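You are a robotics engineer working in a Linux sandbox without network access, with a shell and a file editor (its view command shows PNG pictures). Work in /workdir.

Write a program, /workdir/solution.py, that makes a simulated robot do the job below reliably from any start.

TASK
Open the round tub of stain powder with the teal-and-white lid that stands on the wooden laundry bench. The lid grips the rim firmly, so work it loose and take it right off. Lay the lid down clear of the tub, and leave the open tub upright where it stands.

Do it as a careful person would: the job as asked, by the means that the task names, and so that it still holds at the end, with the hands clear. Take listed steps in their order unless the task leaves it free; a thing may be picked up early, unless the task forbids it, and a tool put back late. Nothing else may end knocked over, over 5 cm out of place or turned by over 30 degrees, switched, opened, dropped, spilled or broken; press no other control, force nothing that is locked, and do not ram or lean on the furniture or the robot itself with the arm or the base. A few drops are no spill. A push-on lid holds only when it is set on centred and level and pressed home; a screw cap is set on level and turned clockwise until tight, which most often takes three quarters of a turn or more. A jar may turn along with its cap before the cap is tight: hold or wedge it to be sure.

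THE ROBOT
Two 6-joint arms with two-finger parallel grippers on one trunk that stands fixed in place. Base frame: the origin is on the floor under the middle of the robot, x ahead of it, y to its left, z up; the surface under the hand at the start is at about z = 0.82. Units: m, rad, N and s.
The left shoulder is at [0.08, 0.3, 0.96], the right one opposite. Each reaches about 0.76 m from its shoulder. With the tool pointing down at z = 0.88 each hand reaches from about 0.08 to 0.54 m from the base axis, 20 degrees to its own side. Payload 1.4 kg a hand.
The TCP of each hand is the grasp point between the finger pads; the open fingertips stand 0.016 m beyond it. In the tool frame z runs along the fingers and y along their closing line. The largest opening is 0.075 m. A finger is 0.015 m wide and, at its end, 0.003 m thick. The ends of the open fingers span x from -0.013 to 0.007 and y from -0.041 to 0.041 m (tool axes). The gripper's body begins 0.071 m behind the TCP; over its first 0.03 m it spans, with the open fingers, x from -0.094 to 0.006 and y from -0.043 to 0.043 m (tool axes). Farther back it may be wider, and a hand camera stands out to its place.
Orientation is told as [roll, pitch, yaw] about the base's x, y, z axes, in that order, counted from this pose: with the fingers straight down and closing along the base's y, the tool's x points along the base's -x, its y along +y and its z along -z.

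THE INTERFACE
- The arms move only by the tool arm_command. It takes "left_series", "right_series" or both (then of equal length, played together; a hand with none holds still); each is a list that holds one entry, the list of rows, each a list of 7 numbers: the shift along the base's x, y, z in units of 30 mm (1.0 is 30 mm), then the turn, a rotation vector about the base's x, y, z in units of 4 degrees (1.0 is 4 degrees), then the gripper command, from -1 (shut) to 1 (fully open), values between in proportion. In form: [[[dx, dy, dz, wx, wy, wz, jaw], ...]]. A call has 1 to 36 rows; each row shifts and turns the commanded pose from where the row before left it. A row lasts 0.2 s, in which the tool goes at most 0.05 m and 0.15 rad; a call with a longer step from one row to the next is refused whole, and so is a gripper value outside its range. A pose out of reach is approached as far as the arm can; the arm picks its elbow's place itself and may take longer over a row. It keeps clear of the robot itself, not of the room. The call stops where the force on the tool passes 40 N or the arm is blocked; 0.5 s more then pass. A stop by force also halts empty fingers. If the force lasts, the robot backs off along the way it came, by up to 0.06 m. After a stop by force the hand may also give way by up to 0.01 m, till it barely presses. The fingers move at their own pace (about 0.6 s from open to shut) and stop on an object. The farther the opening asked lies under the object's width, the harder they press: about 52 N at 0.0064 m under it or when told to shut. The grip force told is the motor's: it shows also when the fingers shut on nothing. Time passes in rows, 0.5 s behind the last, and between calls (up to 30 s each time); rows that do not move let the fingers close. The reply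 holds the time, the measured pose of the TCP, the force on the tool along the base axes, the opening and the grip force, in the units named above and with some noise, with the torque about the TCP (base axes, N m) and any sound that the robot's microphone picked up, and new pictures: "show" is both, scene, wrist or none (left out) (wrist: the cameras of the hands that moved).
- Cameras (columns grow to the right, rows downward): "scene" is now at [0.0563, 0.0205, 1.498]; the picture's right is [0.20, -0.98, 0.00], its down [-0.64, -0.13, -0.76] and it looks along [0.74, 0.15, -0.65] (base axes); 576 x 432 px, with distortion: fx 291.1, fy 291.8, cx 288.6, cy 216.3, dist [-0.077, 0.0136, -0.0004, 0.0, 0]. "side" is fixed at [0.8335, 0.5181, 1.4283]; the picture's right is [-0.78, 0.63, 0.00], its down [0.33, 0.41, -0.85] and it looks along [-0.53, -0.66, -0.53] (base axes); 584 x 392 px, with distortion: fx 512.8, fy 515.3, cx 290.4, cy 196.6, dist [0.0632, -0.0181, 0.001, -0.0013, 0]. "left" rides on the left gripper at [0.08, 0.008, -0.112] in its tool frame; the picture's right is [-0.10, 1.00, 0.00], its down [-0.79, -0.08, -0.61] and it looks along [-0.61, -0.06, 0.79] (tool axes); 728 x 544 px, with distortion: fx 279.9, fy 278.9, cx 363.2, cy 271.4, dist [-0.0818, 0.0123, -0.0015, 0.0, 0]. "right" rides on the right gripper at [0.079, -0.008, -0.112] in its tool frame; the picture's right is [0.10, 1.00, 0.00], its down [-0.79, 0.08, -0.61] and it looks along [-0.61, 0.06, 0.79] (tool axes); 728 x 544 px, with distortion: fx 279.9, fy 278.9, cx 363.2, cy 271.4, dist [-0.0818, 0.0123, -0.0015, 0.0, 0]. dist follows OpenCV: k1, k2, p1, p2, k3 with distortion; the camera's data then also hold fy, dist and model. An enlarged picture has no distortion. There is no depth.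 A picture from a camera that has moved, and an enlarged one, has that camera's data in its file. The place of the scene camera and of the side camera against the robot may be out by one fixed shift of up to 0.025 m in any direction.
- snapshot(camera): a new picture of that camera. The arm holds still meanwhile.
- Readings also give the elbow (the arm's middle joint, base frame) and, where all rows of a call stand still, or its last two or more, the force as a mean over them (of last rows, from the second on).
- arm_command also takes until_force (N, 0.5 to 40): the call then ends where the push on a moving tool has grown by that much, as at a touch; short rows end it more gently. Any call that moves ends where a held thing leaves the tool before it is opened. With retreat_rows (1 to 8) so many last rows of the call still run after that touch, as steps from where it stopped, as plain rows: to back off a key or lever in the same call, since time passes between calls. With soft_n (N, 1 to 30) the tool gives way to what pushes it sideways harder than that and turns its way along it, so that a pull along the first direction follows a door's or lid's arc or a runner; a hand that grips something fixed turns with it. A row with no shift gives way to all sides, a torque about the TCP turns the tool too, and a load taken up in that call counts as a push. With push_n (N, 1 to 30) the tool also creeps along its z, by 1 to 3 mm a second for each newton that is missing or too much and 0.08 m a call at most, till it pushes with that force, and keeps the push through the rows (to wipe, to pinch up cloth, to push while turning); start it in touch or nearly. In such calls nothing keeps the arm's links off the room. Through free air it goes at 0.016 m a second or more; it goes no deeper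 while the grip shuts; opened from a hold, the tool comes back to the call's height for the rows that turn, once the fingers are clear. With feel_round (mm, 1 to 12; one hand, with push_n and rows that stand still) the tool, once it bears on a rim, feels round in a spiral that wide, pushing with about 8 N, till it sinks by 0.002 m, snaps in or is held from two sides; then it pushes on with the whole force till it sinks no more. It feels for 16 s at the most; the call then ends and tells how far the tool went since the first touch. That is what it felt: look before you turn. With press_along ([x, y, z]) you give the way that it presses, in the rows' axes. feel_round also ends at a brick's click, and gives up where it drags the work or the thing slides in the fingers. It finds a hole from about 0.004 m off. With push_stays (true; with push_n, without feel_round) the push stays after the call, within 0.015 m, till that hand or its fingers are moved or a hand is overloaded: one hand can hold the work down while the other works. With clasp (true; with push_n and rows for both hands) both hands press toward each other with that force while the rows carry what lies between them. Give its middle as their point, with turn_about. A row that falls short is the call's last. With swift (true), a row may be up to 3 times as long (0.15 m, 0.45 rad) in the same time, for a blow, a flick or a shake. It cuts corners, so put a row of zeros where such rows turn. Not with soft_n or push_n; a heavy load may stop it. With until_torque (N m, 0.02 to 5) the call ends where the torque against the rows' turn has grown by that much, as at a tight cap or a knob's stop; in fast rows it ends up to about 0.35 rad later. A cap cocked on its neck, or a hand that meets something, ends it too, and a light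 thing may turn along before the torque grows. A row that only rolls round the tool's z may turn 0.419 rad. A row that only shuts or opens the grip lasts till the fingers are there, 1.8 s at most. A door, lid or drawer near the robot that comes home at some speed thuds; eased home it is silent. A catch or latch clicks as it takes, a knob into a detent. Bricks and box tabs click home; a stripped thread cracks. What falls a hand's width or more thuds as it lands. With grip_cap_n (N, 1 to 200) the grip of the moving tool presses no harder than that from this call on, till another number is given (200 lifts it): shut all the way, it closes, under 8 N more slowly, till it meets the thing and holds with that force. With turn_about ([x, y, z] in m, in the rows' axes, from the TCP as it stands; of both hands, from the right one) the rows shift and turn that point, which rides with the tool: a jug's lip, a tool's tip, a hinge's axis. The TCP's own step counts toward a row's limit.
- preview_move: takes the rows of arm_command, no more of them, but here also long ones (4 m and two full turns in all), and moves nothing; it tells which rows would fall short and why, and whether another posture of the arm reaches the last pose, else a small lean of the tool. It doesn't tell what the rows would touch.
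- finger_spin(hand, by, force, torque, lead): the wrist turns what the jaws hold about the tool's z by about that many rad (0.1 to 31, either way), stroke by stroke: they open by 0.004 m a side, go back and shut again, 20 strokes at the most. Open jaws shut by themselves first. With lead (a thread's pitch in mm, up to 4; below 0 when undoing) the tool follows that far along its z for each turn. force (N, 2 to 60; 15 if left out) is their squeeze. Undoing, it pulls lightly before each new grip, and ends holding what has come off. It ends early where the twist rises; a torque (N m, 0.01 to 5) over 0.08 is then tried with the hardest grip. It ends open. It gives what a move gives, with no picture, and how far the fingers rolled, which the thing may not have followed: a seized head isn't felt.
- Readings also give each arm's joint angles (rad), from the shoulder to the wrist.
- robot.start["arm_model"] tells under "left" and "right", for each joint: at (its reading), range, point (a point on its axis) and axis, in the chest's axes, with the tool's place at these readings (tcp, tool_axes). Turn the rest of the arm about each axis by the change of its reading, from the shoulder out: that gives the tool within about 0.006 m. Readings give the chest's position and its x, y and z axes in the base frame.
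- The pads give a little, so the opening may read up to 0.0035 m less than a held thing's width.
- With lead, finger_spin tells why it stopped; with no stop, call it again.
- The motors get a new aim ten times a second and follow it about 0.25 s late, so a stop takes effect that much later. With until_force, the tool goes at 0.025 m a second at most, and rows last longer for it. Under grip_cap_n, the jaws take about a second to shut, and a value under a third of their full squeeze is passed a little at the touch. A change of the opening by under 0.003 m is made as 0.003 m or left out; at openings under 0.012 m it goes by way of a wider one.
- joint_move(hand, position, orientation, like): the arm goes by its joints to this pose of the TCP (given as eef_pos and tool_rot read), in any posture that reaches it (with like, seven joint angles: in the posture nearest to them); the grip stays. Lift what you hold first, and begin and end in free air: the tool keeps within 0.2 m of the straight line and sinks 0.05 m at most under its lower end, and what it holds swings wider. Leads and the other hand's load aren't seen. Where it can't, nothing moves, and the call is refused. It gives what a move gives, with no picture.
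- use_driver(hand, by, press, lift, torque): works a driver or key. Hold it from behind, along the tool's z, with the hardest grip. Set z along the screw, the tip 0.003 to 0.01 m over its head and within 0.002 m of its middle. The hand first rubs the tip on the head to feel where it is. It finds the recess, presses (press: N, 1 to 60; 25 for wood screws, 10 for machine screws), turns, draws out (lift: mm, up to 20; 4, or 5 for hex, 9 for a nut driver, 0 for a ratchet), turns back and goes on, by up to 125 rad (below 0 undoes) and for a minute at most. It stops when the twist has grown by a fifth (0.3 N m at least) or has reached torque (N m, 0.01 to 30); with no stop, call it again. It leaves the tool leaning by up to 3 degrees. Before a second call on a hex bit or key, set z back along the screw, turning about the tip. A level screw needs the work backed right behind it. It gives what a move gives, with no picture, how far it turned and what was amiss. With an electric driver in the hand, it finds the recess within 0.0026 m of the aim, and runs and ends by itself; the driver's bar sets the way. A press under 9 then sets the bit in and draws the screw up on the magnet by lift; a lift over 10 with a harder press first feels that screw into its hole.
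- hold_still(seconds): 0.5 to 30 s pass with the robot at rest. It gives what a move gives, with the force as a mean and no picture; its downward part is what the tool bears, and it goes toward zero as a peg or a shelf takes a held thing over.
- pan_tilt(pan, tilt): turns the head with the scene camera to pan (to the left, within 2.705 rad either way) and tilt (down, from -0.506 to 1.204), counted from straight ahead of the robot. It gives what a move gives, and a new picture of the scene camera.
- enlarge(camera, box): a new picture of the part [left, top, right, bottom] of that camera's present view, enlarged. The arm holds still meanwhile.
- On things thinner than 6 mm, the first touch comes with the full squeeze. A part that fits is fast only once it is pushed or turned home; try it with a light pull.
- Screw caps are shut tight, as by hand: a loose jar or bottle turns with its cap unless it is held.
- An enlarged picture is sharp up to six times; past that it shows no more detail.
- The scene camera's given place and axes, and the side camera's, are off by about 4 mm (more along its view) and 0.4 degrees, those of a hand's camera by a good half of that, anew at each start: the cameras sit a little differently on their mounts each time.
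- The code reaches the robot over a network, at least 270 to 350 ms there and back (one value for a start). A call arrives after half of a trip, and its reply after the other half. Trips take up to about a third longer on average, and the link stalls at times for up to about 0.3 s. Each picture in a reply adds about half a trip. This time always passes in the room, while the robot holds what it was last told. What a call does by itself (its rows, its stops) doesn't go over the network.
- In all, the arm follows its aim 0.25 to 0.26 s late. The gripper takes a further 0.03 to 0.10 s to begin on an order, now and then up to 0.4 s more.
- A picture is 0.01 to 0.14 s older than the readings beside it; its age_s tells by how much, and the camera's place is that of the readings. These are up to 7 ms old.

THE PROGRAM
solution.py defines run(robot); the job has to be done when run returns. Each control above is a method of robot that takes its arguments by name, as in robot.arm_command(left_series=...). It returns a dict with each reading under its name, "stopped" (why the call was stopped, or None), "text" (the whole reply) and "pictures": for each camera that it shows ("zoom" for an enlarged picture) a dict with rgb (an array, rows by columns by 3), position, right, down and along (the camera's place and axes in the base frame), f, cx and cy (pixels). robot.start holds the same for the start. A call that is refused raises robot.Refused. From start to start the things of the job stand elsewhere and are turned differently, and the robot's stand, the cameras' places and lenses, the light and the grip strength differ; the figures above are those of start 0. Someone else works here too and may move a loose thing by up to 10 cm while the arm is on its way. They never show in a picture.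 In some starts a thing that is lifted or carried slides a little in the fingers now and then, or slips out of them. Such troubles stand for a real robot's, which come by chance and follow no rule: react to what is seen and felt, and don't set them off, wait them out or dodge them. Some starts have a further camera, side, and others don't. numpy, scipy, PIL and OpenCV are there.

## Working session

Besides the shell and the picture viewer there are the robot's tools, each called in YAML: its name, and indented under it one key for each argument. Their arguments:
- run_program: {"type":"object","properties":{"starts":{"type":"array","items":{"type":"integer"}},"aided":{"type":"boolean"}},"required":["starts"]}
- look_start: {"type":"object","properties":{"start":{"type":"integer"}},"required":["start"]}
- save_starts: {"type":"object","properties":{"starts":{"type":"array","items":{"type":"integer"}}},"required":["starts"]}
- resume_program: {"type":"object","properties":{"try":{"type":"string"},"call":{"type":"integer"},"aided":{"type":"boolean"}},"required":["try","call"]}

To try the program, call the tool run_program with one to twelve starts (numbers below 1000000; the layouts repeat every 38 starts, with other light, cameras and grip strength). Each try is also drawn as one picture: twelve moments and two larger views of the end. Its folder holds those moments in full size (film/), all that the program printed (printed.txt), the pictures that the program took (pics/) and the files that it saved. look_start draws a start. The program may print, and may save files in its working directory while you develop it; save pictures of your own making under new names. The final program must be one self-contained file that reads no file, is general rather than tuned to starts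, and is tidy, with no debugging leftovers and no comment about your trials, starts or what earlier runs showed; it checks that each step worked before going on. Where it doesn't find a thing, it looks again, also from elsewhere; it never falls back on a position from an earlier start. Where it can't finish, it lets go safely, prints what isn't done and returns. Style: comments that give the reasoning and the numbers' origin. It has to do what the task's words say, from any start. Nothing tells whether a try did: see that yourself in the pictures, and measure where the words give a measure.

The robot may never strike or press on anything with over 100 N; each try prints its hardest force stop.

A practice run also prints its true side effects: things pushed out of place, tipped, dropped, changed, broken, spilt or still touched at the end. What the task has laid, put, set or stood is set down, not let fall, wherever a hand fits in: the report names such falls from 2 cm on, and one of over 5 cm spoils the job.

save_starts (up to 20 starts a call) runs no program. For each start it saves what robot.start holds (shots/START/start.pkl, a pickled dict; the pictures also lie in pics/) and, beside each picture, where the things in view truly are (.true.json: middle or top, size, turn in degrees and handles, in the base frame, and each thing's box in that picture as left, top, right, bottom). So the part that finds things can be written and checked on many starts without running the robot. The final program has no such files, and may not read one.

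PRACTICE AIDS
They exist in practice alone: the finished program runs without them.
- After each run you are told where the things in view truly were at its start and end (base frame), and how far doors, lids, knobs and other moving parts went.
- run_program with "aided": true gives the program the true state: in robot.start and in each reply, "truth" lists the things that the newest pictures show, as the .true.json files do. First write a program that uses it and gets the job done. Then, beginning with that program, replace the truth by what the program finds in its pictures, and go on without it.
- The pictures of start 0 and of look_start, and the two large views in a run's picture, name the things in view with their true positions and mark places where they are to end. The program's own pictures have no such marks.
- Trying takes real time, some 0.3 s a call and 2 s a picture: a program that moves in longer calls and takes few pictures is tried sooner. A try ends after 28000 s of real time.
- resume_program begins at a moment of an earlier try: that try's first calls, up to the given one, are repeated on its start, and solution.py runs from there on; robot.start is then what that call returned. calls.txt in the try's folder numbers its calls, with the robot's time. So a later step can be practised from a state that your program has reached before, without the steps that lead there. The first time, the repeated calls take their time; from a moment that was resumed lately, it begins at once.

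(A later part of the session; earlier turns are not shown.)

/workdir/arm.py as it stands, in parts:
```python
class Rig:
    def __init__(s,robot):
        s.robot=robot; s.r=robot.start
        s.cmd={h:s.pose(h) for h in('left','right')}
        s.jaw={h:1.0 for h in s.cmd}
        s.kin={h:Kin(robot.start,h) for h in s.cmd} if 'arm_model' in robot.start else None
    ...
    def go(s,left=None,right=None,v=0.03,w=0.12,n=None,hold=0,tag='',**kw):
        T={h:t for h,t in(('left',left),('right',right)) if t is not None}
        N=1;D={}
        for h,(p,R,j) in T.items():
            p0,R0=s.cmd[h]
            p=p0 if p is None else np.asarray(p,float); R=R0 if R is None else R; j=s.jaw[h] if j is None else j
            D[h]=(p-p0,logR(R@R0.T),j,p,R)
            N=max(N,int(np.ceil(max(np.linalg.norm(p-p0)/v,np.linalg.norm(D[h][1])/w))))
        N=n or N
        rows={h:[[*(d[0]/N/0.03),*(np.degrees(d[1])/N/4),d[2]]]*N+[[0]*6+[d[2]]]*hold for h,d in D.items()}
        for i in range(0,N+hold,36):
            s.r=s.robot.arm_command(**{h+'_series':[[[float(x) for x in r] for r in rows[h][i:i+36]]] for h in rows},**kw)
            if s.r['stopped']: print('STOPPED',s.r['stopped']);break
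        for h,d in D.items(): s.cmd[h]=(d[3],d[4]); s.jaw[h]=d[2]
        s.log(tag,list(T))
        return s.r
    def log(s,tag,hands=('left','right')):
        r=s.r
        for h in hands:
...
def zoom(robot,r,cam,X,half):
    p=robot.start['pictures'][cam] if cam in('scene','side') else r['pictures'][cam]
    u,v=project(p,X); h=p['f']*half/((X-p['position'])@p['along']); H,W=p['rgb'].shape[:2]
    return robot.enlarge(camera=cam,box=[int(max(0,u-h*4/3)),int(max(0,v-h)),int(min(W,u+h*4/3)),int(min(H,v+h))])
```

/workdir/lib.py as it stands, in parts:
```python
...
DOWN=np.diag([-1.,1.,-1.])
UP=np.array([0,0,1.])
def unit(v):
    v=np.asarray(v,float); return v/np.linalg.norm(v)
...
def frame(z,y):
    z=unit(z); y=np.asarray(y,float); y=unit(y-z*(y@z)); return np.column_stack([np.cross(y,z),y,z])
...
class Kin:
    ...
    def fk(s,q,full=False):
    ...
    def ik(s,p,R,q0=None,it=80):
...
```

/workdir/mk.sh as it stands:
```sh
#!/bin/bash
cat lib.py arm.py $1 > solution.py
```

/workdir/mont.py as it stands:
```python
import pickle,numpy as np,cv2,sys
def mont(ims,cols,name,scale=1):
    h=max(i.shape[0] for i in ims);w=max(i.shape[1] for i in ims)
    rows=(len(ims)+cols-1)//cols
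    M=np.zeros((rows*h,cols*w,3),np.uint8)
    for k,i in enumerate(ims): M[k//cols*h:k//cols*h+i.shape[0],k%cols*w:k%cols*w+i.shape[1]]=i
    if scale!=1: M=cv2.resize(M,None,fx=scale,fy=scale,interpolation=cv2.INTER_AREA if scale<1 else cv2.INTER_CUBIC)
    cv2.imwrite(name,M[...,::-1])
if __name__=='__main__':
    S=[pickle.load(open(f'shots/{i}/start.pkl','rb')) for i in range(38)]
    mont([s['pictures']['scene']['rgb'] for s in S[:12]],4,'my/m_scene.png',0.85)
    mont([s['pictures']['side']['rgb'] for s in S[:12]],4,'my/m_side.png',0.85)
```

```bash
cd /workdir && grep -v '^       ' runs/004_start0/printed.txt | head -75 | grep -v '^left_\|^chest\|^head'; ls runs/004_start0/pics | grep png
```

```text
zero       t1.2 r p[ 0.3995 -0.3009  0.8843] e[ 0.  -0.2  0.1] eR[0. 0. 0.] F[-0.7, -0.3, -0.4] T[-0.03, -0.01, -0.03] gap0.075 g0.0
zero       t2.4 r p[ 0.3995 -0.3009  0.8843] e[ 0.  -0.2  0.1] eR[0. 0. 0.] F[0.2, -0.5, -0.3] T[-0.01, -0.02, -0.02] gap0.075 g0.1
zero       t3.6 r p[ 0.3995 -0.3009  0.8843] e[ 0.  -0.2  0.1] eR[0. 0. 0.] F[0.6, -0.3, 0.3] T[-0.01, -0.04, 0.01] gap0.075 g0.1
t: 3.6
right_eef_pos: [0.3995, -0.3009, 0.8843]
right_tool_rot: [0.007, -0.01, 0.0]
right_contact_force: [0.6, -0.3, 0.3]
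right_mean force: [0.24, -0.02, 0.15]
right_wrist_torque: [-0.01, -0.04, 0.01]
right_finger_gap: 0.075
right_grasp_force: 0.1
right_joint angles: [-0.005, 0.468, 0.0, 1.627, 1.037, 1.564, -0.005]
right_elbow: [0.1989, -0.3011, 1.196]
right joints allow a turn about the tool's z of: [2.094, -2.094]
up         t5.4 r p[ 0.4489 -0.1989  0.9527] e[-1.1  1.1  2.7] eR[ 0.3 -0.6  0.2] F[-9.8, -3.9, -4.3] T[0.06, -0.05, 0.05] gap0.0 g37.3
zero       t6.8 r p[ 0.4488 -0.1988  0.9528] e[-1.2  1.2  2.8] eR[ 0.3 -0.6  0.2] F[-7.4, -1.6, -2.3] T[0.02, -0.03, 0.0] gap0.0 g37.1
step       t8.1 r p[ 0.4672 -0.1962  0.9524] e[7.2 3.8 2.4] eR[ 0.8 -2.5  0.1] F[-9.7, -1.7, -4.3] T[0.11, -0.31, -0.03] gap0.0 g37.0
step       t9.3 r p[ 0.4854 -0.1928  0.9508] e[15.4  7.2  0.8] eR[ 1.2 -4.9  0.1] F[4.0, 1.6, 0.4] T[0.15, -0.41, -0.01] gap0.0 g36.7
step       t10.5 r p[ 0.4693 -0.1961  0.9428] e[ 9.3  3.9 -7.2] eR[ 0.5 -1.5  0.1] F[11.3, 1.5, 1.9] T[0.07, -0.25, -0.01] gap0.0 g37.0
step       t11.7 r p[ 0.4517 -0.1985  0.9459] e[ 1.7  1.5 -4.1] eR[-0.   0.5  0.2] F[7.4, 1.4, 1.9] T[0.04, 0.01, 0.03] gap0.0 g36.8
step       t13.0 r p[ 0.452  -0.1902  0.9481] e[ 2.  -0.2 -1.9] eR[ 0.2 -0.1  0.1] F[-5.6, -1.7, -3.1] T[0.03, -0.07, 0.07] gap0.0 g37.1
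step       t14.2 r p[ 0.4547 -0.1794  0.9526] e[4.7 0.6 2.6] eR[ 0.6 -1.4  0.2] F[-6.6, -3.2, -3.2] T[0.11, -0.13, 0.03] gap0.0 g36.8
step       t15.4 r p[ 0.4518 -0.1856  0.9481] e[ 1.8  4.4 -1.9] eR[ 0.2 -0.2  0. ] F[6.5, 3.1, 2.4] T[0.05, -0.04, -0.05] gap0.0 g37.0
step       t16.6 r p[ 0.4511 -0.1967  0.9451] e[ 1.1  3.3 -4.9] eR[ 0.   0.7 -0.1] F[9.6, 3.1, 1.5] T[0.05, 0.03, -0.07] gap0.0 g36.9
step       t17.9 r p[ 0.4587 -0.1962  0.9552] e[ 8.7  3.8 -4.8] eR[ 0.5 -1.7 -0. ] F[-8.8, -1.2, -5.1] T[0.13, -0.35, -0.09] gap0.0 g37.1
step       t19.1 r p[ 0.4632 -0.1952  0.9609] e[13.2  4.8 -9.1] eR[ 0.9 -3.1 -0.1] F[-1.3, -0.4, -2.3] T[0.14, -0.45, -0.08] gap0.0 g37.3
step       t20.3 r p[ 0.4595 -0.1957  0.9558] e[ 9.5  4.3 -4.2] eR[ 0.6 -1.9 -0.1] F[0.4, -0.1, -0.8] T[0.14, -0.29, -0.04] gap0.0 g36.7
step       t21.6 r p[ 0.4489 -0.1984  0.9447] e[-1.1  1.6 -5.3] eR[-0.1  0.9 -0.1] F[4.5, 2.3, 1.4] T[0.03, 0.08, -0.02] gap0.0 g37.0
down       t23.0 r p[ 0.4514 -0.1985  0.8631] e[1.4 1.5 3.1] eR[ 0.3 -0.6  0. ] F[2.9, 0.1, 1.0] T[0.05, 0.09, -0.07] gap0.0 g37.4
press      t24.4 r p[ 0.4506 -0.1985  0.8608] e[0.6 1.5 4.8] eR[ 0.2 -0.5  0. ] F[0.6, -0.2, 1.9] T[0.01, 0.04, -0.01] gap0.0 g36.5
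[0.229, 0.738, 0.0, 1.288, 1.107, 1.569, 0.229]
press      t25.8 r p[ 0.4503 -0.1981  0.8578] e[0.3 1.9 5.8] eR[ 0.3 -0.6  0. ] F[-0.3, 0.1, 1.6] T[0.02, 0.02, -0.01] gap0.0 g37.2
[0.23, 0.74, 0.0, 1.299, 1.094, 1.569, 0.23]
press      t27.2 r p[ 0.4504 -0.1983  0.8544] e[0.4 1.7 6.4] eR[ 0.3 -0.6  0. ] F[1.0, 1.2, 2.4] T[0.04, 0.0, -0.01] gap0.0 g37.0
[0.229, 0.74, 0.0, 1.309, 1.08, 1.569, 0.229]
press      t28.7 r p[ 0.4511 -0.1973  0.8499] e[1.1 2.7 5.9] eR[ 0.3 -0.6  0.1] F[-2.3, -0.9, 1.7] T[0.02, 0.06, 0.02] gap0.0 g36.7
[0.23, 0.75, 0.0, 1.311, 1.07, 1.569, 0.23]
press      t30.1 r p[ 0.4513 -0.1976  0.8459] e[1.3 2.4 5.9] eR[ 0.3 -0.7  0. ] F[-0.7, 0.4, 1.0] T[0.03, 0.04, 0.01] gap0.0 g36.6
[0.23, 0.754, 0.0, 1.321, 1.054, 1.569, 0.23]
press      t31.5 r p[ 0.4517 -0.1979  0.8426] e[1.7 2.1 6.6] eR[ 0.3 -0.6  0. ] F[0.1, 0.3, 1.4] T[0.02, 0.08, -0.02] gap0.0 g36.4
[0.229, 0.759, 0.0, 1.325, 1.045, 1.569, 0.229]
press      t32.9 r p[ 0.4506 -0.1984  0.8375] e[0.6 1.6 5.5] eR[ 0.3 -0.6  0. ] F[-0.1, 0.4, 2.0] T[0.07, 0.04, -0.06] gap0.0 g37.0
[0.229, 0.763, 0.0, 1.342, 1.028, 1.569, 0.229]
press      t34.4 r p[ 0.451  -0.1982  0.8354] e[1.  1.8 7.4] eR[ 0.3 -0.7  0. ] F[1.5, -0.4, 4.1] T[0.03, 0.05, -0.05] gap0.0 g36.7
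[0.229, 0.764, 0.0, 1.347, 1.018, 1.569, 0.229]
press      t35.8 r p[ 0.4512 -0.1977  0.8351] e[ 1.2  2.3 11.1] eR[ 0.3 -0.7  0. ] F[1.3, 1.5, 3.9] T[0.02, 0.02, 0.03] gap0.0 g36.9
[0.23, 0.764, 0.0, 1.347, 1.018, 1.569, 0.23]
press      t37.2 r p[ 0.4511 -0.1979  0.8346] e[ 1.1  2.1 14.6] eR[ 0.3 -0.7  0. ] F[1.4, 0.4, 5.2] T[0.0, -0.01, -0.01] gap0.0 g36.7
[0.229, 0.764, 0.0, 1.347, 1.016, 1.569, 0.229]
press      t38.7 r p[ 0.4512 -0.1979  0.8343] e[ 1.2  2.1 18.3] eR[ 0.3 -0.7  0. ] F[2.7, -0.2, 7.6] T[0.0, -0.02, -0.04] gap0.0 g37.0
[0.229, 0.766, 0.0, 1.347, 1.014, 1.569, 0.229]
press      t40.1 r p[ 0.4515 -0.1978  0.834 ] e[ 1.5  2.2 22. ] eR[ 0.3 -0.9  0. ] F[4.5, 0.2, 9.6] T[0.02, -0.07, -0.02] gap0.0 g36.8
[0.229, 0.764, 0.0, 1.351, 1.011, 1.569, 0.229]
up         t42.9 r p[ 0.4495 -0.2029  0.9473] e[-0.5 -2.9 -2.7] eR[-0.4  0.1 -0.2] F[1.1, -0.1, -1.1] T[-0.04, -0.07, 0.01] gap0.0747 g0.0
[ 0.54104513  0.56411841  2.49177787 -1.48520514  1.43706821  1.57076415] 9.250546409343287e-07
[ 0.81997094  0.56532671  2.48951808 -1.48415655  1.71598938 -1.57080671] 9.076549076020823e-07
horiz      t46.7 r p[ 0.4181 -0.0103  0.977 ] e[0.4 1.2 3. ] eR[-0.1 -0.3  0.2] F[0.4, -0.9, 0.7] T[-0.01, -0.02, 0.1] gap0.0747 g0.0
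t: 46.7
000_left.png
000_right.png
000_scene.png
000_side.png
038_zoom.png
039_zoom.png
041_right.png
041_scene.png
042_right.png
042_scene.png
050_zoom.png
051_zoom.png
```

```bash
cd /workdir && cat > mv.py <<'E'
import sys,cv2,glob
from mont import mont
d=sys.argv[1]; cols=int(sys.argv[2]); sc=float(sys.argv[3])
if not d.startswith('runs'): d=glob.glob(f'runs/{int(d):03d}_*')[0]
ims=[]
for a in sys.argv[4:]:
    for f in sorted(glob.glob(f'{d}/pics/{a}.png') or glob.glob(f'{d}/{a}.png')):
        im=cv2.imread(f)[...,::-1].copy(); cv2.putText(im,f.split('/')[-1][:-4],(5,20),0,0.7,(255,255,0),2); ims.append(im)
mont(ims,cols,'my/v.png',sc)
E
python3 mv.py 4 3 0.9 038_zoom 039_zoom 042_right 042_scene 050_zoom 051_zoom
```

```text
(no output)
```

View /workdir/my/v.png

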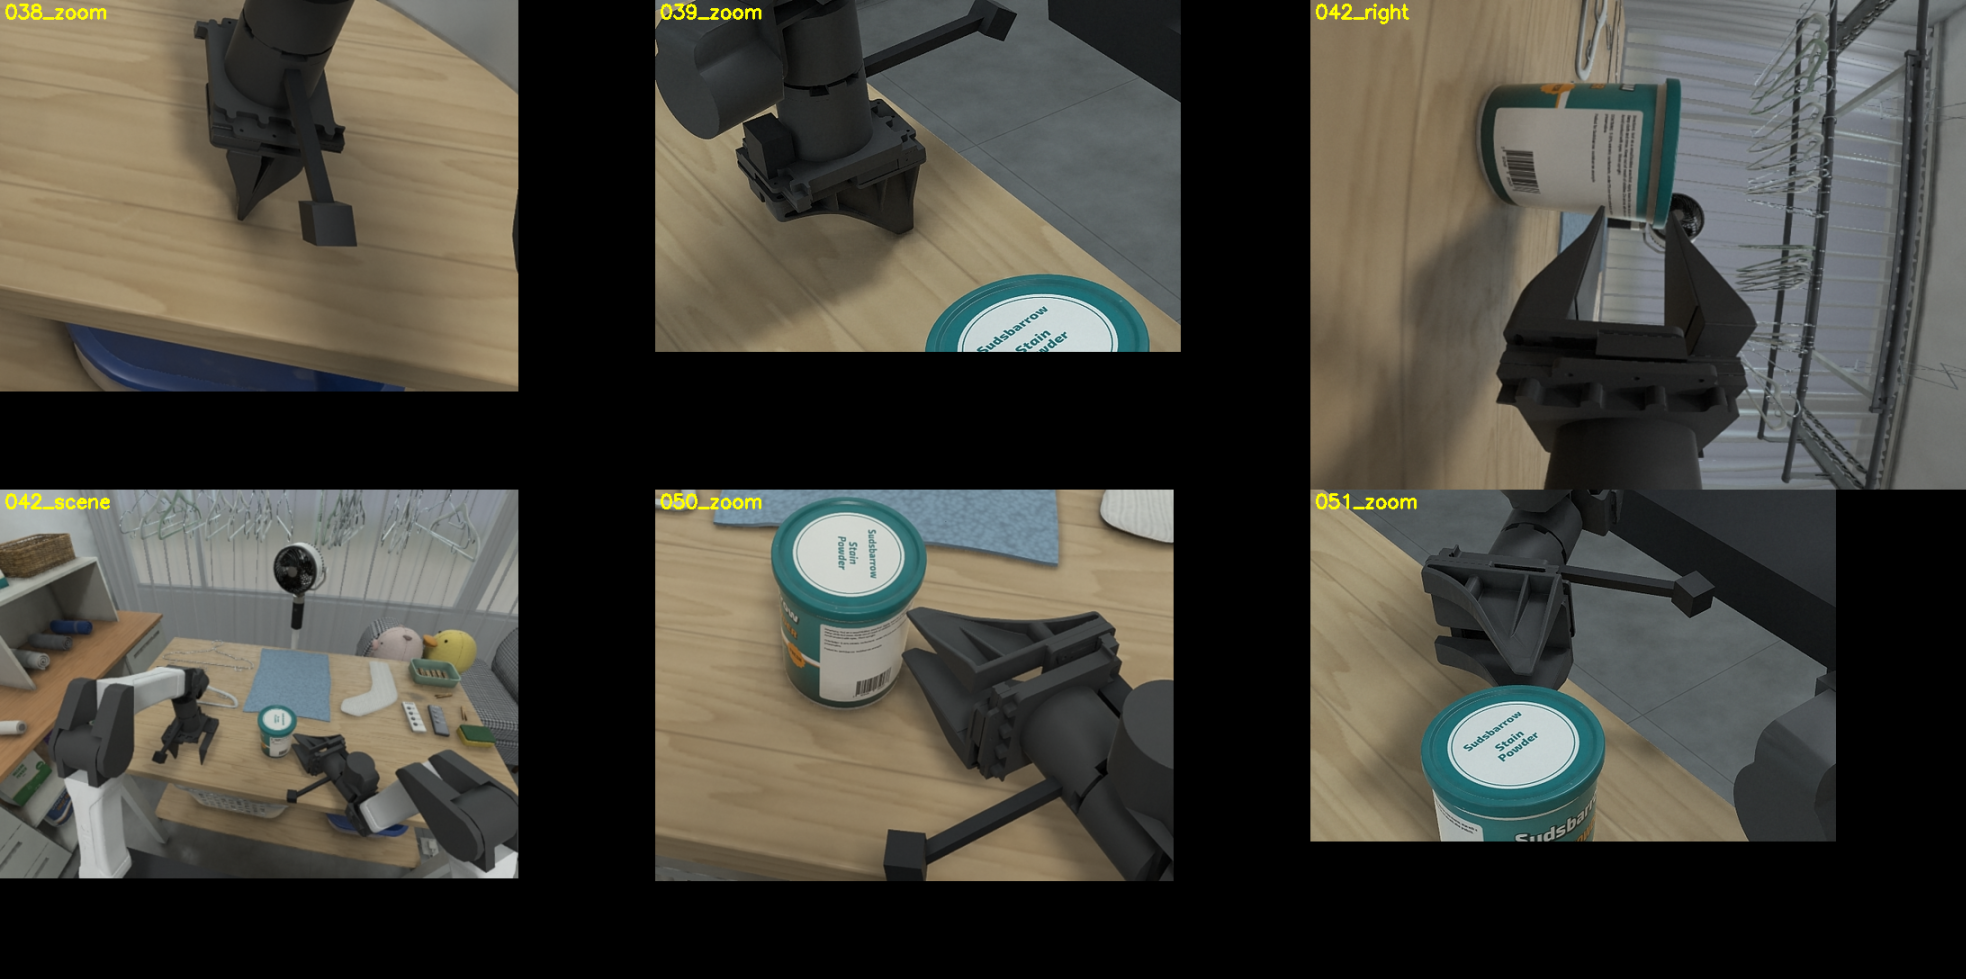

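```bash
cd /workdir && cat > e2.py <<'E'
def run(robot):
    g=Rig(robot)
    d=unit([0.47,0.376,0])
    c=np.array([0.527,0.076,0.944])
    R=frame(d,UP)
    g.go(right=([0.42,-0.2,0.98],DOWN,1),tag='up')
    g.go(right=(c-d*0.14+[0,0,0.03],R,0),tag='horiz',show='wrist')
    g.go(right=(c-d*0.09+[0,0,0.012],R,0),tag='near',show='wrist')
    g.go(right=(c-d*0.06+[0,0,0.012],R,0),v=0.005,tag='touch',show='both')
    zoom(robot,g.r,'scene',c-d*0.03,0.08)
    g.go(right=(None,None,-1),n=1,hold=3,tag='shut',show='both')
    zoom(robot,g.r,'side',c-d*0.03,0.08)
    for i in range(5):
        g.go(right=(g.cmd['right'][0]+[0,0,0.008],None,None),n=3,hold=2,tag='lift',show='wrist')
    zoom(robot,g.r,'side',c-d*0.03,0.1)
E
./mk.sh e2.py
```

```text
(no output)
```

run_program:
  starts: [0]
  aided: true

```text
start 0: the program ran to its end; ended at 23 s after 13 calls; force stops 0; side effects: stain tub/cap is still touched; picture: runs/005_start0/film.png
truly, at the start (base frame, m): stain powder tub middle [0.527, 0.076, 0.883], turned -170.0 degrees; lid middle [0.527, 0.076, 0.944], turned -170.0 degrees; rack light button middle [0.691, -0.372, 0.836], slid to -0.0 (shut 0.0, open 0.002); rack down button middle [0.716, -0.37, 0.836], slid to -0.0 (shut 0.0, open 0.002); drying rack remote middle [0.732, -0.377, 0.827], turned -85.0 degrees; plastic hanger middle [0.762, 0.438, 0.823], turned -89.0 degrees; rack stop button middle [0.741, -0.368, 0.836], slid to -0.0 (shut 0.0, open 0.002); fan swing button middle [0.718, -0.453, 0.836], slid to -0.0 (shut 0.0, open 0.002); fan remote middle [0.733, -0.462, 0.827], turned -94.0 degrees; rack up button middle [0.766, -0.366, 0.836], slid to -0.0 (shut 0.0, open 0.002); fan speed button middle [0.743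, -0.455, 0.836], slid to -0.0 (shut 0.0, open 0.002); sponge middle [0.674, -0.562, 0.836]
truly, at the end (base frame, m): stain powder tub middle [0.534, 0.082, 0.886], turned -171.0 degrees; lid middle [0.539, 0.083, 0.947], turned -171.0 degrees; plastic hanger middle [0.762, 0.438, 0.823], turned -89.0 degrees; hand towel middle [0.859, 0.062, 0.823], its own corners [[0.648, 0.211, 0.824], [0.658, -0.09, 0.823], [1.061, -0.08, 0.824], [1.05, 0.221, 0.824]], 100% lying open
truly, parts that move: rack light button slides from 0 (shut) to 2 (open) mm: -0 at the start, -0 to -0 on the way, -0 at the end; rack down button slides from 0 (shut) to 2 (open) mm: -0 at the start, -0 to -0 on the way, -0 at the end; rack stop button slides from 0 (shut) to 2 (open) mm: -0 at the start, -0 to -0 on the way, -0 at the end; fan swing button slides from 0 (shut) to 2 (open) mm: -0 at the start, -0 to -0 on the way, -0 at the end; rack up button slides from 0 (shut) to 2 (open) mm: -0 at the start, -0 to -0 on the way, -0 at the end; fan speed button slides from 0 (shut) to 2 (open) mm: -0 at the start, -0 to -0 on the way, -0 at the end
yaw -170.0 tilt 0 [0.82, 0.945]
       lid [0.527, 0.076, 0.944] yaw -170.0 tilt 0 [0.939, 0.949]
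horiz      t5.6 r p[ 0.4179 -0.0114  0.9786] e[0.2 0.1 4.6] eR[ 0.  -0.7  0.1] F[0.2, -1.1, 3.2] T[-0.09, 0.08, 0.04] gap0.038 g0.1
       tub [0.527, 0.076, 0.883] yaw -170.0 tilt 0 [0.82, 0.945]
       lid [0.527, 0.076, 0.944] yaw -170.0 tilt 0 [0.939, 0.949]
near       t7.0 r p[0.4556 0.0185 0.9611] e[-1.1 -1.3  5.1] eR[ 0.2 -0.9  0.1] F[-2.9, -2.4, 0.0] T[0.06, -0.14, 0.05] gap0.038 g0.1
       tub [0.527, 0.076, 0.883] yaw -170.0 tilt 0 [0.82, 0.945]
       lid [0.527, 0.076, 0.944] yaw -170.0 tilt 0 [0.939, 0.949]
touch      t9.2 r p[0.477  0.0363 0.9615] e[-3.1 -2.2  5.5] eR[ 0.3 -0.8  0.2] F[-3.1, -3.1, 1.9] T[0.06, -0.08, 0.02] gap0.038 g0.1
       tub [0.536, 0.084, 0.883] yaw -169.0 tilt 0 [0.82, 0.945]
       lid [0.536, 0.084, 0.944] yaw -169.0 tilt 0 [0.939, 0.949]
shut       t11.8 r p[0.4774 0.0365 0.961 ] e[-2.7 -2.   5. ] eR[ 0.1 -1.   0.2] F[-2.6, -3.2, 1.3] T[-0.18, -0.06, -0.01] gap0.0085 g52.3
       tub [0.537, 0.085, 0.883] yaw -170.0 tilt 1 [0.82, 0.946]
       lid [0.538, 0.084, 0.945] yaw -170.0 tilt 1 [0.939, 0.95]
lift       t14.4 r p[0.4786 0.0373 0.9624] e[-1.5 -1.2 -1.6] eR[ 0.  -0.7  0.1] F[-0.3, -0.5, -2.9] T[-0.03, -0.21, -0.01] gap0.0085 g52.0
       tub [0.538, 0.085, 0.883] yaw -171.0 tilt 1 [0.82, 0.947]
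       lid [0.539, 0.085, 0.945] yaw -171.0 tilt 1 [0.939, 0.951]
lift       t16.4 r p[0.4795 0.0371 0.9638] e[-0.6 -1.4 -8.2] eR[-0.9  0.1 -0.1] F[1.6, -0.1, -4.1] T[0.08, -0.26, 0.01] gap0.0084 g52.5
       tub [0.538, 0.085, 0.884] yaw -170.0 tilt 1 [0.819, 0.948]
       lid [0.54, 0.085, 0.945] yaw -170.0 tilt 1 [0.939, 0.952]
lift       t18.4 r p[0.4796 0.0371 0.9656] e[ -0.5  -1.4 -14.4] eR[-1.5  1.  -0.3] F[1.2, -0.1, -5.0] T[0.1, -0.23, 0.0] gap0.0084 g51.9
       tub [0.537, 0.084, 0.884] yaw -171.0 tilt 2 [0.819, 0.949]
       lid [0.54, 0.084, 0.946] yaw -171.0 tilt 2 [0.939, 0.953]
lift       t20.4 r p[0.4794 0.037  0.9678] e[ -0.7  -1.5 -20.2] eR[-2.1  1.9 -0.2] F[2.0, 0.7, -4.7] T[0.02, -0.21, 0.0] gap0.0084 g52.3
       tub [0.536, 0.083, 0.885] yaw -171.0 tilt 3 [0.819, 0.95]
       lid [0.539, 0.084, 0.946] yaw -171.0 tilt 3 [0.938, 0.954]
lift       t22.3 r p[0.4791 0.0366 0.97  ] e[ -1.   -1.9 -26. ] eR[-2.6  2.8 -0.3] F[1.3, 1.0, -4.7] T[0.06, -0.21, 0.01] gap0.0084 g52.3
       tub [0.534, 0.082, 0.886] yaw -171.0 tilt 4 [0.819, 0.952]
       lid [0.539, 0.083, 0.947] yaw -171.0 tilt 4 [0.938, 0.956]
```

```bash
cd /workdir && ls runs/005_start0/pics | grep png | tr '\n' ' '; python3 mv.py 5 3 0.9 '00[4-6]_right' '*_zoom' 
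```

```text
000_left.png 000_right.png 000_scene.png 000_side.png 002_right.png 004_right.png 005_right.png 005_scene.png 006_zoom.png 007_right.png 007_scene.png 008_zoom.png 009_right.png 010_right.png 011_right.png 013_right.png 014_right.png 015_zoom.png 
```

View /workdir/my/v.png

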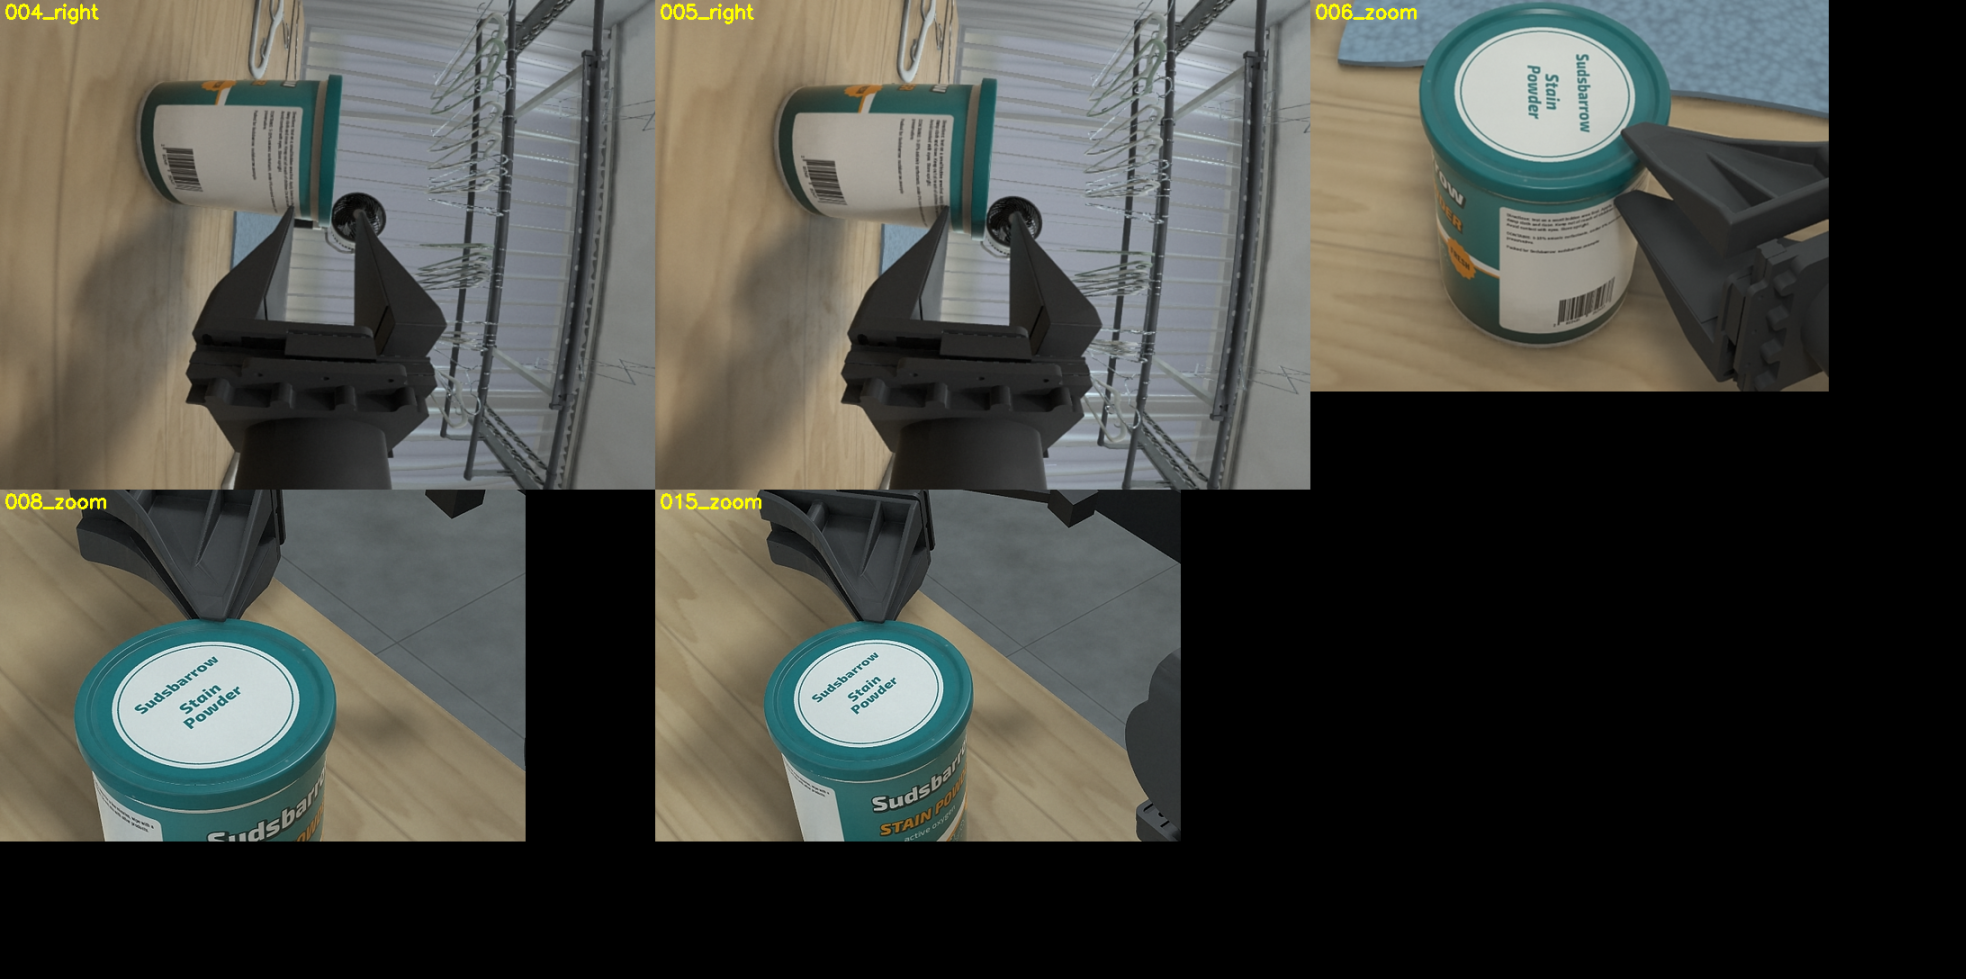

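```bash
cd /workdir && cat > e3.py <<'E'
def run(robot):
    g=Rig(robot)
    c=np.array([0.527,0.076,0.82])
    az=np.radians(-45); d=np.array([np.cos(az),np.sin(az),0]); t=np.radians(40)
    z=d*np.cos(t)-UP*np.sin(t)
    # camera up
    R=frame(z,np.cross(d,UP))
    print(R, g.kin['left'].ik(c-d*0.05+[0,0,0.06],R),g.kin['left'].ik(c-d*0.05+[0,0,0.06],R@np.diag([-1,-1,1])))
    print(g.kin['left'].ik(c-d*0.05+[0,0,0.06],frame(z,np.cross(UP,d))))
    R=frame(z,np.cross(UP,d))
    print(R)
    g.go(left=([0.42,0.25,0.95],DOWN,1),tag='up')
    g.go(left=(c-d*0.10+[0,0,0.07],R,1),tag='near',show='both')
    g.go(left=(c-d*0.035+[0,0,0.06],R,1),v=0.006,tag='touch',show='both')
    zoom(robot,g.r,'scene',c+[0,0,0.06]-d*0.03,0.1)
    g.go(left=(None,None,-1),n=1,hold=5,tag='shut',show='both')
    zoom(robot,g.r,'scene',c+[0,0,0.06]-d*0.03,0.1)
    for i in range(3):
        g.go(left=(g.cmd['left'][0]-d*0.008,None,None),n=3,hold=2,tag='pull',show='wrist')
E
./mk.sh e3.py
```

```text
(no output)
```

run_program:
  starts: [0]
  aided: true

```text
start 0: the program ran to its end; ended at 18 s after 9 calls; force stops 0; side effects: none; picture: runs/006_start0/film.png
truly, at the start (base frame, m): stain powder tub middle [0.527, 0.076, 0.883], turned -170.0 degrees; lid middle [0.527, 0.076, 0.944], turned -170.0 degrees; rack light button middle [0.691, -0.372, 0.836], slid to -0.0 (shut 0.0, open 0.002); rack down button middle [0.716, -0.37, 0.836], slid to -0.0 (shut 0.0, open 0.002); drying rack remote middle [0.732, -0.377, 0.827], turned -85.0 degrees; plastic hanger middle [0.762, 0.438, 0.823], turned -89.0 degrees; rack stop button middle [0.741, -0.368, 0.836], slid to -0.0 (shut 0.0, open 0.002); fan swing button middle [0.718, -0.453, 0.836],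 slid to -0.0 (shut 0.0, open 0.002); fan remote middle [0.733, -0.462, 0.827], turned -94.0 degrees; rack up button middle [0.766, -0.366, 0.836], slid to -0.0 (shut 0.0, open 0.002); fan speed button middle [0.743, -0.455, 0.836], slid to -0.0 (shut 0.0, open 0.002); sponge middle [0.674, -0.562, 0.836]
truly, at the end (base frame, m): stain powder tub middle [0.549, 0.061, 0.883], turned -176.0 degrees; lid middle [0.549, 0.061, 0.944], turned -176.0 degrees; rack light button middle [0.691, -0.372, 0.836], slid to -0.0 (shut 0.0, open 0.002); rack down button middle [0.716, -0.37, 0.836], slid to -0.0 (shut 0.0, open 0.002); drying rack remote middle [0.732, -0.377, 0.827], turned -85.0 degrees; rack stop button middle [0.741, -0.368, 0.836], slid to -0.0 (shut 0.0, open 0.002); fan swing button middle [0.718, -0.453, 0.836], slid to -0.0 (shut 0.0, open 0.002); fan remote middle [0.733, -0.462, 0.827], turned -94.0 degrees; rack up button middle [0.766, -0.366, 0.836], slid to -0.0 (shut 0.0, open 0.002); fan speed button middle [0.743, -0.455, 0.836], slid to -0.0 (shut 0.0, open 0.002); hand towel middle [0.859, 0.062, 0.823], its own corners [[0.648, 0.211, 0.824], [0.658, -0.09, 0.823], [1.061, -0.08, 0.824], [1.05, 0.221, 0.824]], 100% lying open; sponge middle [0.674, -0.562, 0.836]; plastic hanger middle [0.762, 0.438, 0.823], turned -89.0 degrees
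truly, parts that move: rack light button slides from 0 (shut) to 2 (open) mm: -0 at the start, -0 to -0 on the way, -0 at the end; rack down button slides from 0 (shut) to 2 (open) mm: -0 at the start, -0 to -0 on the way, -0 at the end; rack stop button slides from 0 (shut) to 2 (open) mm: -0 at the start, -0 to -0 on the way, -0 at the end; fan swing button slides from 0 (shut) to 2 (open) mm: -0 at the start, -0 to -0 on the way, -0 at the end; rack up button slides from 0 (shut) to 2 (open) mm: -0 at the start, -0 to -0 on the way, -0 at the end; fan speed button slides from 0 (shut) to 2 (open) mm: -0 at the start, -0 to -0 on the way, -0 at the end
7106781e-01  5.41675220e-01]
 [-4.54519478e-01 -7.07106781e-01 -5.41675220e-01]
 [ 7.66044443e-01  3.34779002e-17 -6.42787610e-01]] (array([ 0.21732694,  0.4155063 ,  2.33176896, -0.39266402,  1.14532409,
        2.05949   ]), np.float64(0.14177976621538962)) (array([ 0.31670868,  0.36338881,  2.01456588, -0.05228596,  1.21758167,
       -0.31467737]), np.float64(6.592281983929754e-07))
(array([ 0.31670868,  0.36338881,  2.01456588, -0.05228596,  1.21758167,
       -0.31467737]), np.float64(6.592281983929754e-07))
[[-4.54519478e-01  7.07106781e-01  5.41675220e-01]
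 [ 4.54519478e-01  7.07106781e-01 -5.41675220e-01]
 [-7.66044443e-01 -3.34779002e-17 -6.42787610e-01]]
up         t1.4 l p[0.416  0.2514 0.9503] e[-4.   1.4  0.3] eR[-0.3 -0.3 -0.2] F[-9.6, 2.1, -3.9] T[-0.05, -0.07, -0.07] gap0.075 g0.1
       tub [0.527, 0.076, 0.883] yaw -170.0 tilt 0 [0.82, 0.945]
       lid [0.527, 0.076, 0.944] yaw -170.0 tilt 0 [0.939, 0.949]
near       t4.2 l p[0.457  0.1482 0.8897] e[ 0.7  1.5 -0.3] eR[0.3 0.1 0.7] F[0.3, 0.4, 1.1] T[0.03, 0.11, 0.09] gap0.075 g0.0
       tub [0.527, 0.076, 0.883] yaw -170.0 tilt 0 [0.82, 0.945]
       lid [0.527, 0.076, 0.944] yaw -170.0 tilt 0 [0.939, 0.949]
touch      t7.5 l p[0.4991 0.103  0.8808] e[-3.2  2.3  0.8] eR[ 0.2  0.3 -0.1] F[-6.7, 3.9, 1.1] T[-0.08, -0.08, -0.06] gap0.075 g0.0
       tub [0.533, 0.072, 0.883] yaw -169.0 tilt 0 [0.82, 0.945]
       lid [0.533, 0.072, 0.944] yaw -170.0 tilt 0 [0.939, 0.949]
shut       t10.7 l p[0.4994 0.1032 0.8807] e[-2.9  2.5  0.7] eR[0.1 0.3 0.1] F[-3.6, 2.1, 2.1] T[0.01, 0.01, -0.03] gap0.0 g36.9
       tub [0.549, 0.061, 0.883] yaw -176.0 tilt 0 [0.82, 0.945]
       lid [0.549, 0.061, 0.944] yaw -176.0 tilt 0 [0.939, 0.949]
pull       t13.4 l p[0.4955 0.1062 0.875 ] e[-1.1 -0.2 -5. ] eR[0.3 0.8 0.2] F[3.8, -0.7, -0.8] T[0.01, 0.08, 0.0] gap0.0 g37.0
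       tub [0.549, 0.061, 0.883] yaw -176.0 tilt 0 [0.82, 0.945]
       lid [0.549, 0.061, 0.944] yaw -176.0 tilt 0 [0.939, 0.949]
pull       t15.4 l p[0.4896 0.1114 0.875 ] e[-1.3 -0.7 -5. ] eR[0.4 0.8 0.4] F[3.7, -1.3, 0.9] T[0.0, 0.07, 0.09] gap0.0 g37.2
       tub [0.549, 0.061, 0.883] yaw -176.0 tilt 0 [0.82, 0.945]
       lid [0.549, 0.061, 0.944] yaw -176.0 tilt 0 [0.939, 0.949]
pull       t17.4 l p[0.4844 0.1171 0.8749] e[-0.9 -0.6 -5.1] eR[0.5 0.8 0.4] F[3.7, -1.5, -0.8] T[0.06, 0.08, 0.05] gap0.0 g37.3
       tub [0.549, 0.061, 0.883] yaw -176.0 tilt 0 [0.82, 0.945]
       lid [0.549, 0.061, 0.944] yaw -176.0 tilt 0 [0.939, 0.949]
```

```bash
cd /workdir && ls runs/006_start0/pics | grep png | tr '\n' ' '; python3 mv.py 6 3 0.9 '00[2-4]_left' '*_zoom' 
```

```text
000_left.png 000_right.png 000_scene.png 000_side.png 002_left.png 002_scene.png 003_left.png 003_scene.png 004_zoom.png 005_left.png 005_scene.png 006_zoom.png 007_left.png 008_left.png 009_left.png 
```

View /workdir/my/v.png

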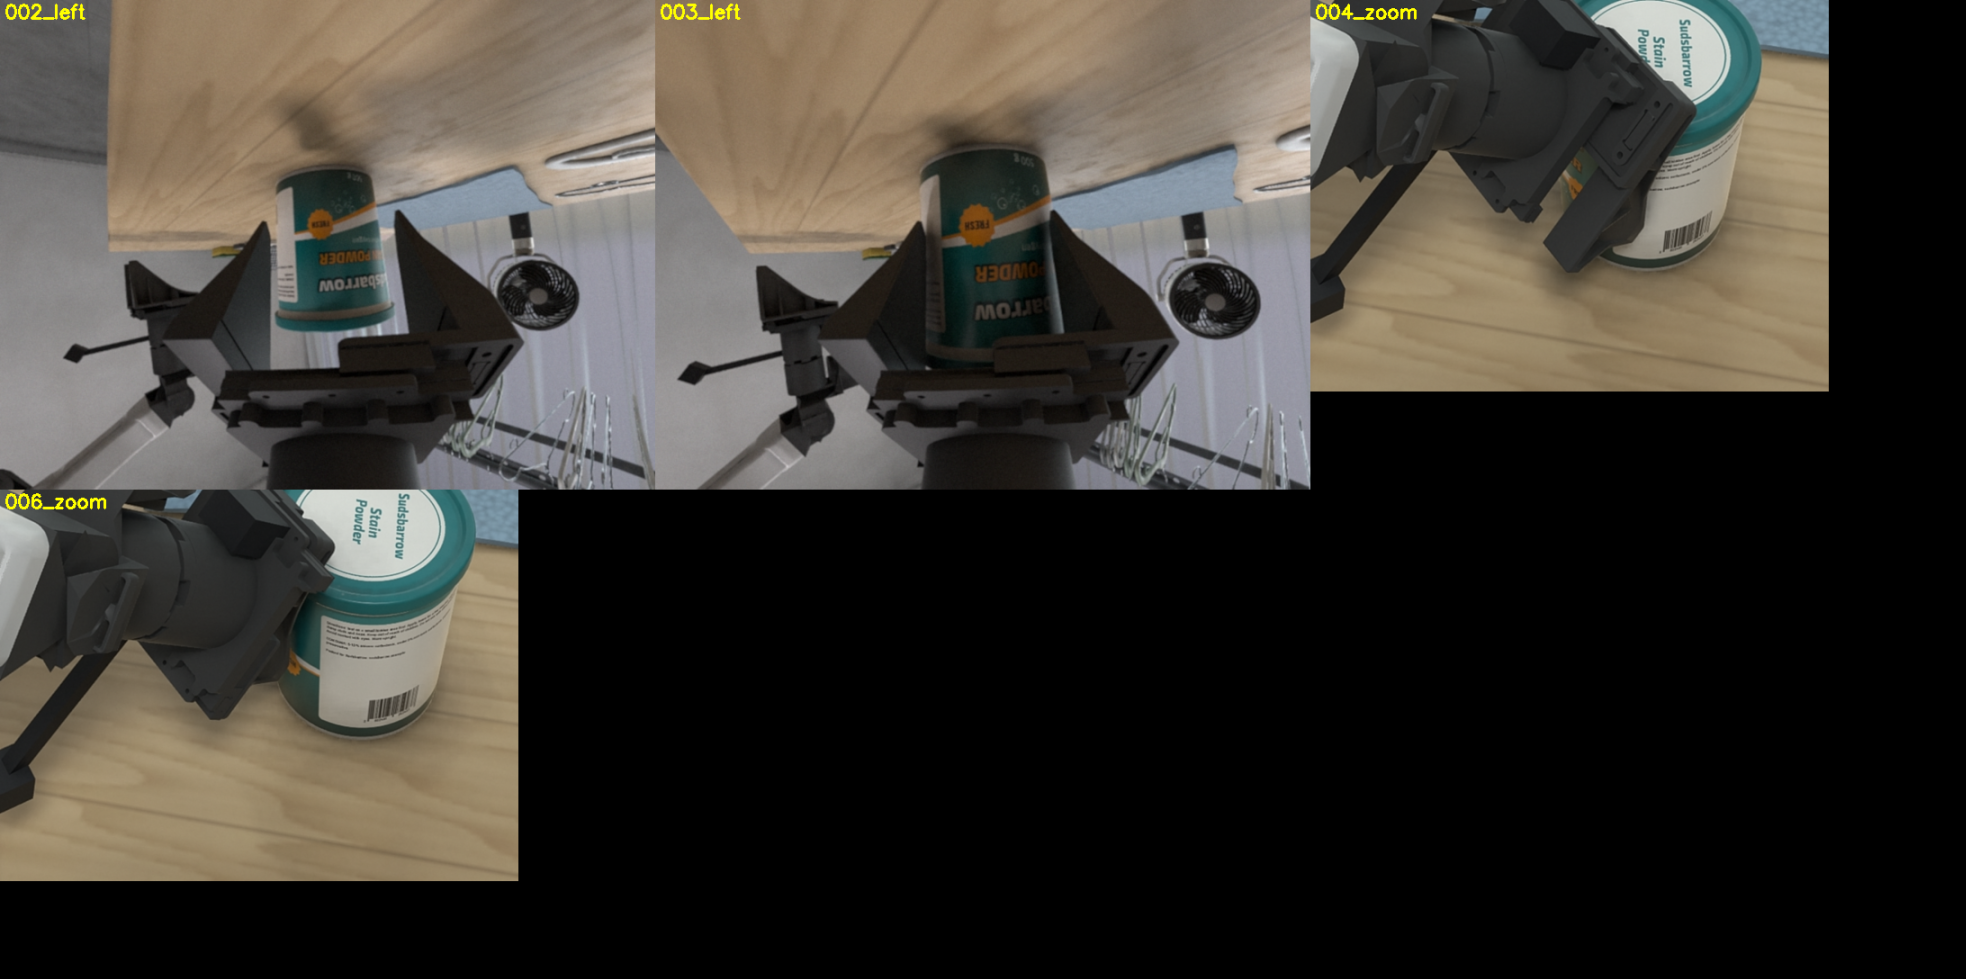

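```bash
cd /workdir && python3 - <<'E'
s=open('arm.py').read()
s=s.replace("        s.log(tag,list(T))\n","        s.log(tag,list(T))\n        s.rec.append(dict(tag=tag,cmd=dict(s.cmd),r={k:v for k,v in s.r.items() if k!='pictures'}))\n        import pickle; pickle.dump(s.rec,open('rec.pkl','wb'))\n")
s=s.replace("s.robot=robot; s.r=robot.start","s.robot=robot; s.r=robot.start; s.rec=[]")
open('arm.py','w').write(s)
E
cat > e4.py <<'E'
def run(robot):
    g=Rig(robot); g.log=lambda *a:None
    k=g.kin['right']
    d=unit([0.47,0.2,0]); R=frame(d,UP); p=np.array([0.5,-0.12,1.0])
    g.go(right=([0.42,-0.25,1.0],DOWN,1),tag='up')
    g.go(right=(p,R,0),tag='horiz')
    q0,_=k.ik(p,R,g.q('right'))
    for j,st in enumerate([0.006,0.006,0.008,0.02,0.02,0.02]):
        for m in [1,2,3,4,5,4,3,2,1,0,-1,-2,-3,-2,-1,0]:
            q=q0.copy(); q[j]+=m*st
            g.go(right=(*k.fk(q),None),n=1,hold=2,tag=f'j{j}'); g.rec[-1]['q']=q
    g.go(right=(p,R,0),tag='end')
    print('done')
E
./mk.sh e4.py
```

```text
(no output)
```

run_program:
  starts: [0]

```text
start 0: the program ran to its end; ended at 144 s after 99 calls; force stops 0; side effects: none; picture: runs/007_start0/film.png
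truly, at the start (base frame, m): stain powder tub middle [0.527, 0.076, 0.883], turned -170.0 degrees; lid middle [0.527, 0.076, 0.944], turned -170.0 degrees; rack light button middle [0.691, -0.372, 0.836], slid to -0.0 (shut 0.0, open 0.002); rack down button middle [0.716, -0.37, 0.836], slid to -0.0 (shut 0.0, open 0.002); drying rack remote middle [0.732, -0.377, 0.827], turned -85.0 degrees; plastic hanger middle [0.762, 0.438, 0.823], turned -89.0 degrees; rack stop button middle [0.741, -0.368, 0.836], slid to -0.0 (shut 0.0, open 0.002); fan swing button middle [0.718, -0.453, 0.836], slid to -0.0 (shut 0.0, open 0.002); fan remote middle [0.733, -0.462, 0.827], turned -94.0 degrees; rack up button middle [0.766, -0.366, 0.836], slid to -0.0 (shut 0.0, open 0.002); fan speed button middle [0.743, -0.455, 0.836], slid to -0.0 (shut 0.0, open 0.002); sponge middle [0.674, -0.562, 0.836]
truly, at the end (base frame, m): stain powder tub middle [0.527, 0.076, 0.883], turned -170.0 degrees; lid middle [0.527, 0.076, 0.944], turned -170.0 degrees; rack light button middle [0.691, -0.372, 0.836], slid to -0.0 (shut 0.0, open 0.002); plastic hanger middle [0.762, 0.438, 0.823], turned -89.0 degrees; rack down button middle [0.716, -0.37, 0.836], slid to -0.0 (shut 0.0, open 0.002); rack stop button middle [0.741, -0.368, 0.836], slid to -0.0 (shut 0.0, open 0.002); drying rack remote middle [0.732, -0.377, 0.827], turned -85.0 degrees; rack up button middle [0.766, -0.366, 0.836], slid to -0.0 (shut 0.0, open 0.002); sock middle [0.86, -0.258, 0.825], its own corners (two of the hem, then the upper outer ends) [[0.716, -0.13, 0.829], [0.795, -0.321, 0.822], [1.042, -0.341, 0.823], [1.041, -0.261, 0.825]], the middle of its top edge [0.812, -0.237, 0.822], 100% lying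 open; fan swing button middle [0.718, -0.453, 0.836], slid to -0.0 (shut 0.0, open 0.002); hand towel middle [0.859, 0.062, 0.823], its own corners [[0.648, 0.211, 0.824], [0.658, -0.09, 0.823], [1.061, -0.08, 0.824], [1.05, 0.221, 0.824]], 100% lying open; fan speed button middle [0.743, -0.455, 0.836], slid to -0.0 (shut 0.0, open 0.002); fan remote middle [0.733, -0.462, 0.827], turned -94.0 degrees
truly, parts that move: rack light button slides from 0 (shut) to 2 (open) mm: -0 at the start, -0 to -0 on the way, -0 at the end; rack down button slides from 0 (shut) to 2 (open) mm: -0 at the start, -0 to -0 on the way, -0 at the end; rack stop button slides from 0 (shut) to 2 (open) mm: -0 at the start, -0 to -0 on the way, -0 at the end; fan swing button slides from 0 (shut) to 2 (open) mm: -0 at the start, -0 to -0 on the way, -0 at the end; rack up button slides from 0 (shut) to 2 (open) mm: -0 at the start, -0 to -0 on the way, -0 at the end; fan speed button slides from 0 (shut) to 2 (open) mm: -0 at the start, -0 to -0 on the way, -0 at the end
done
```

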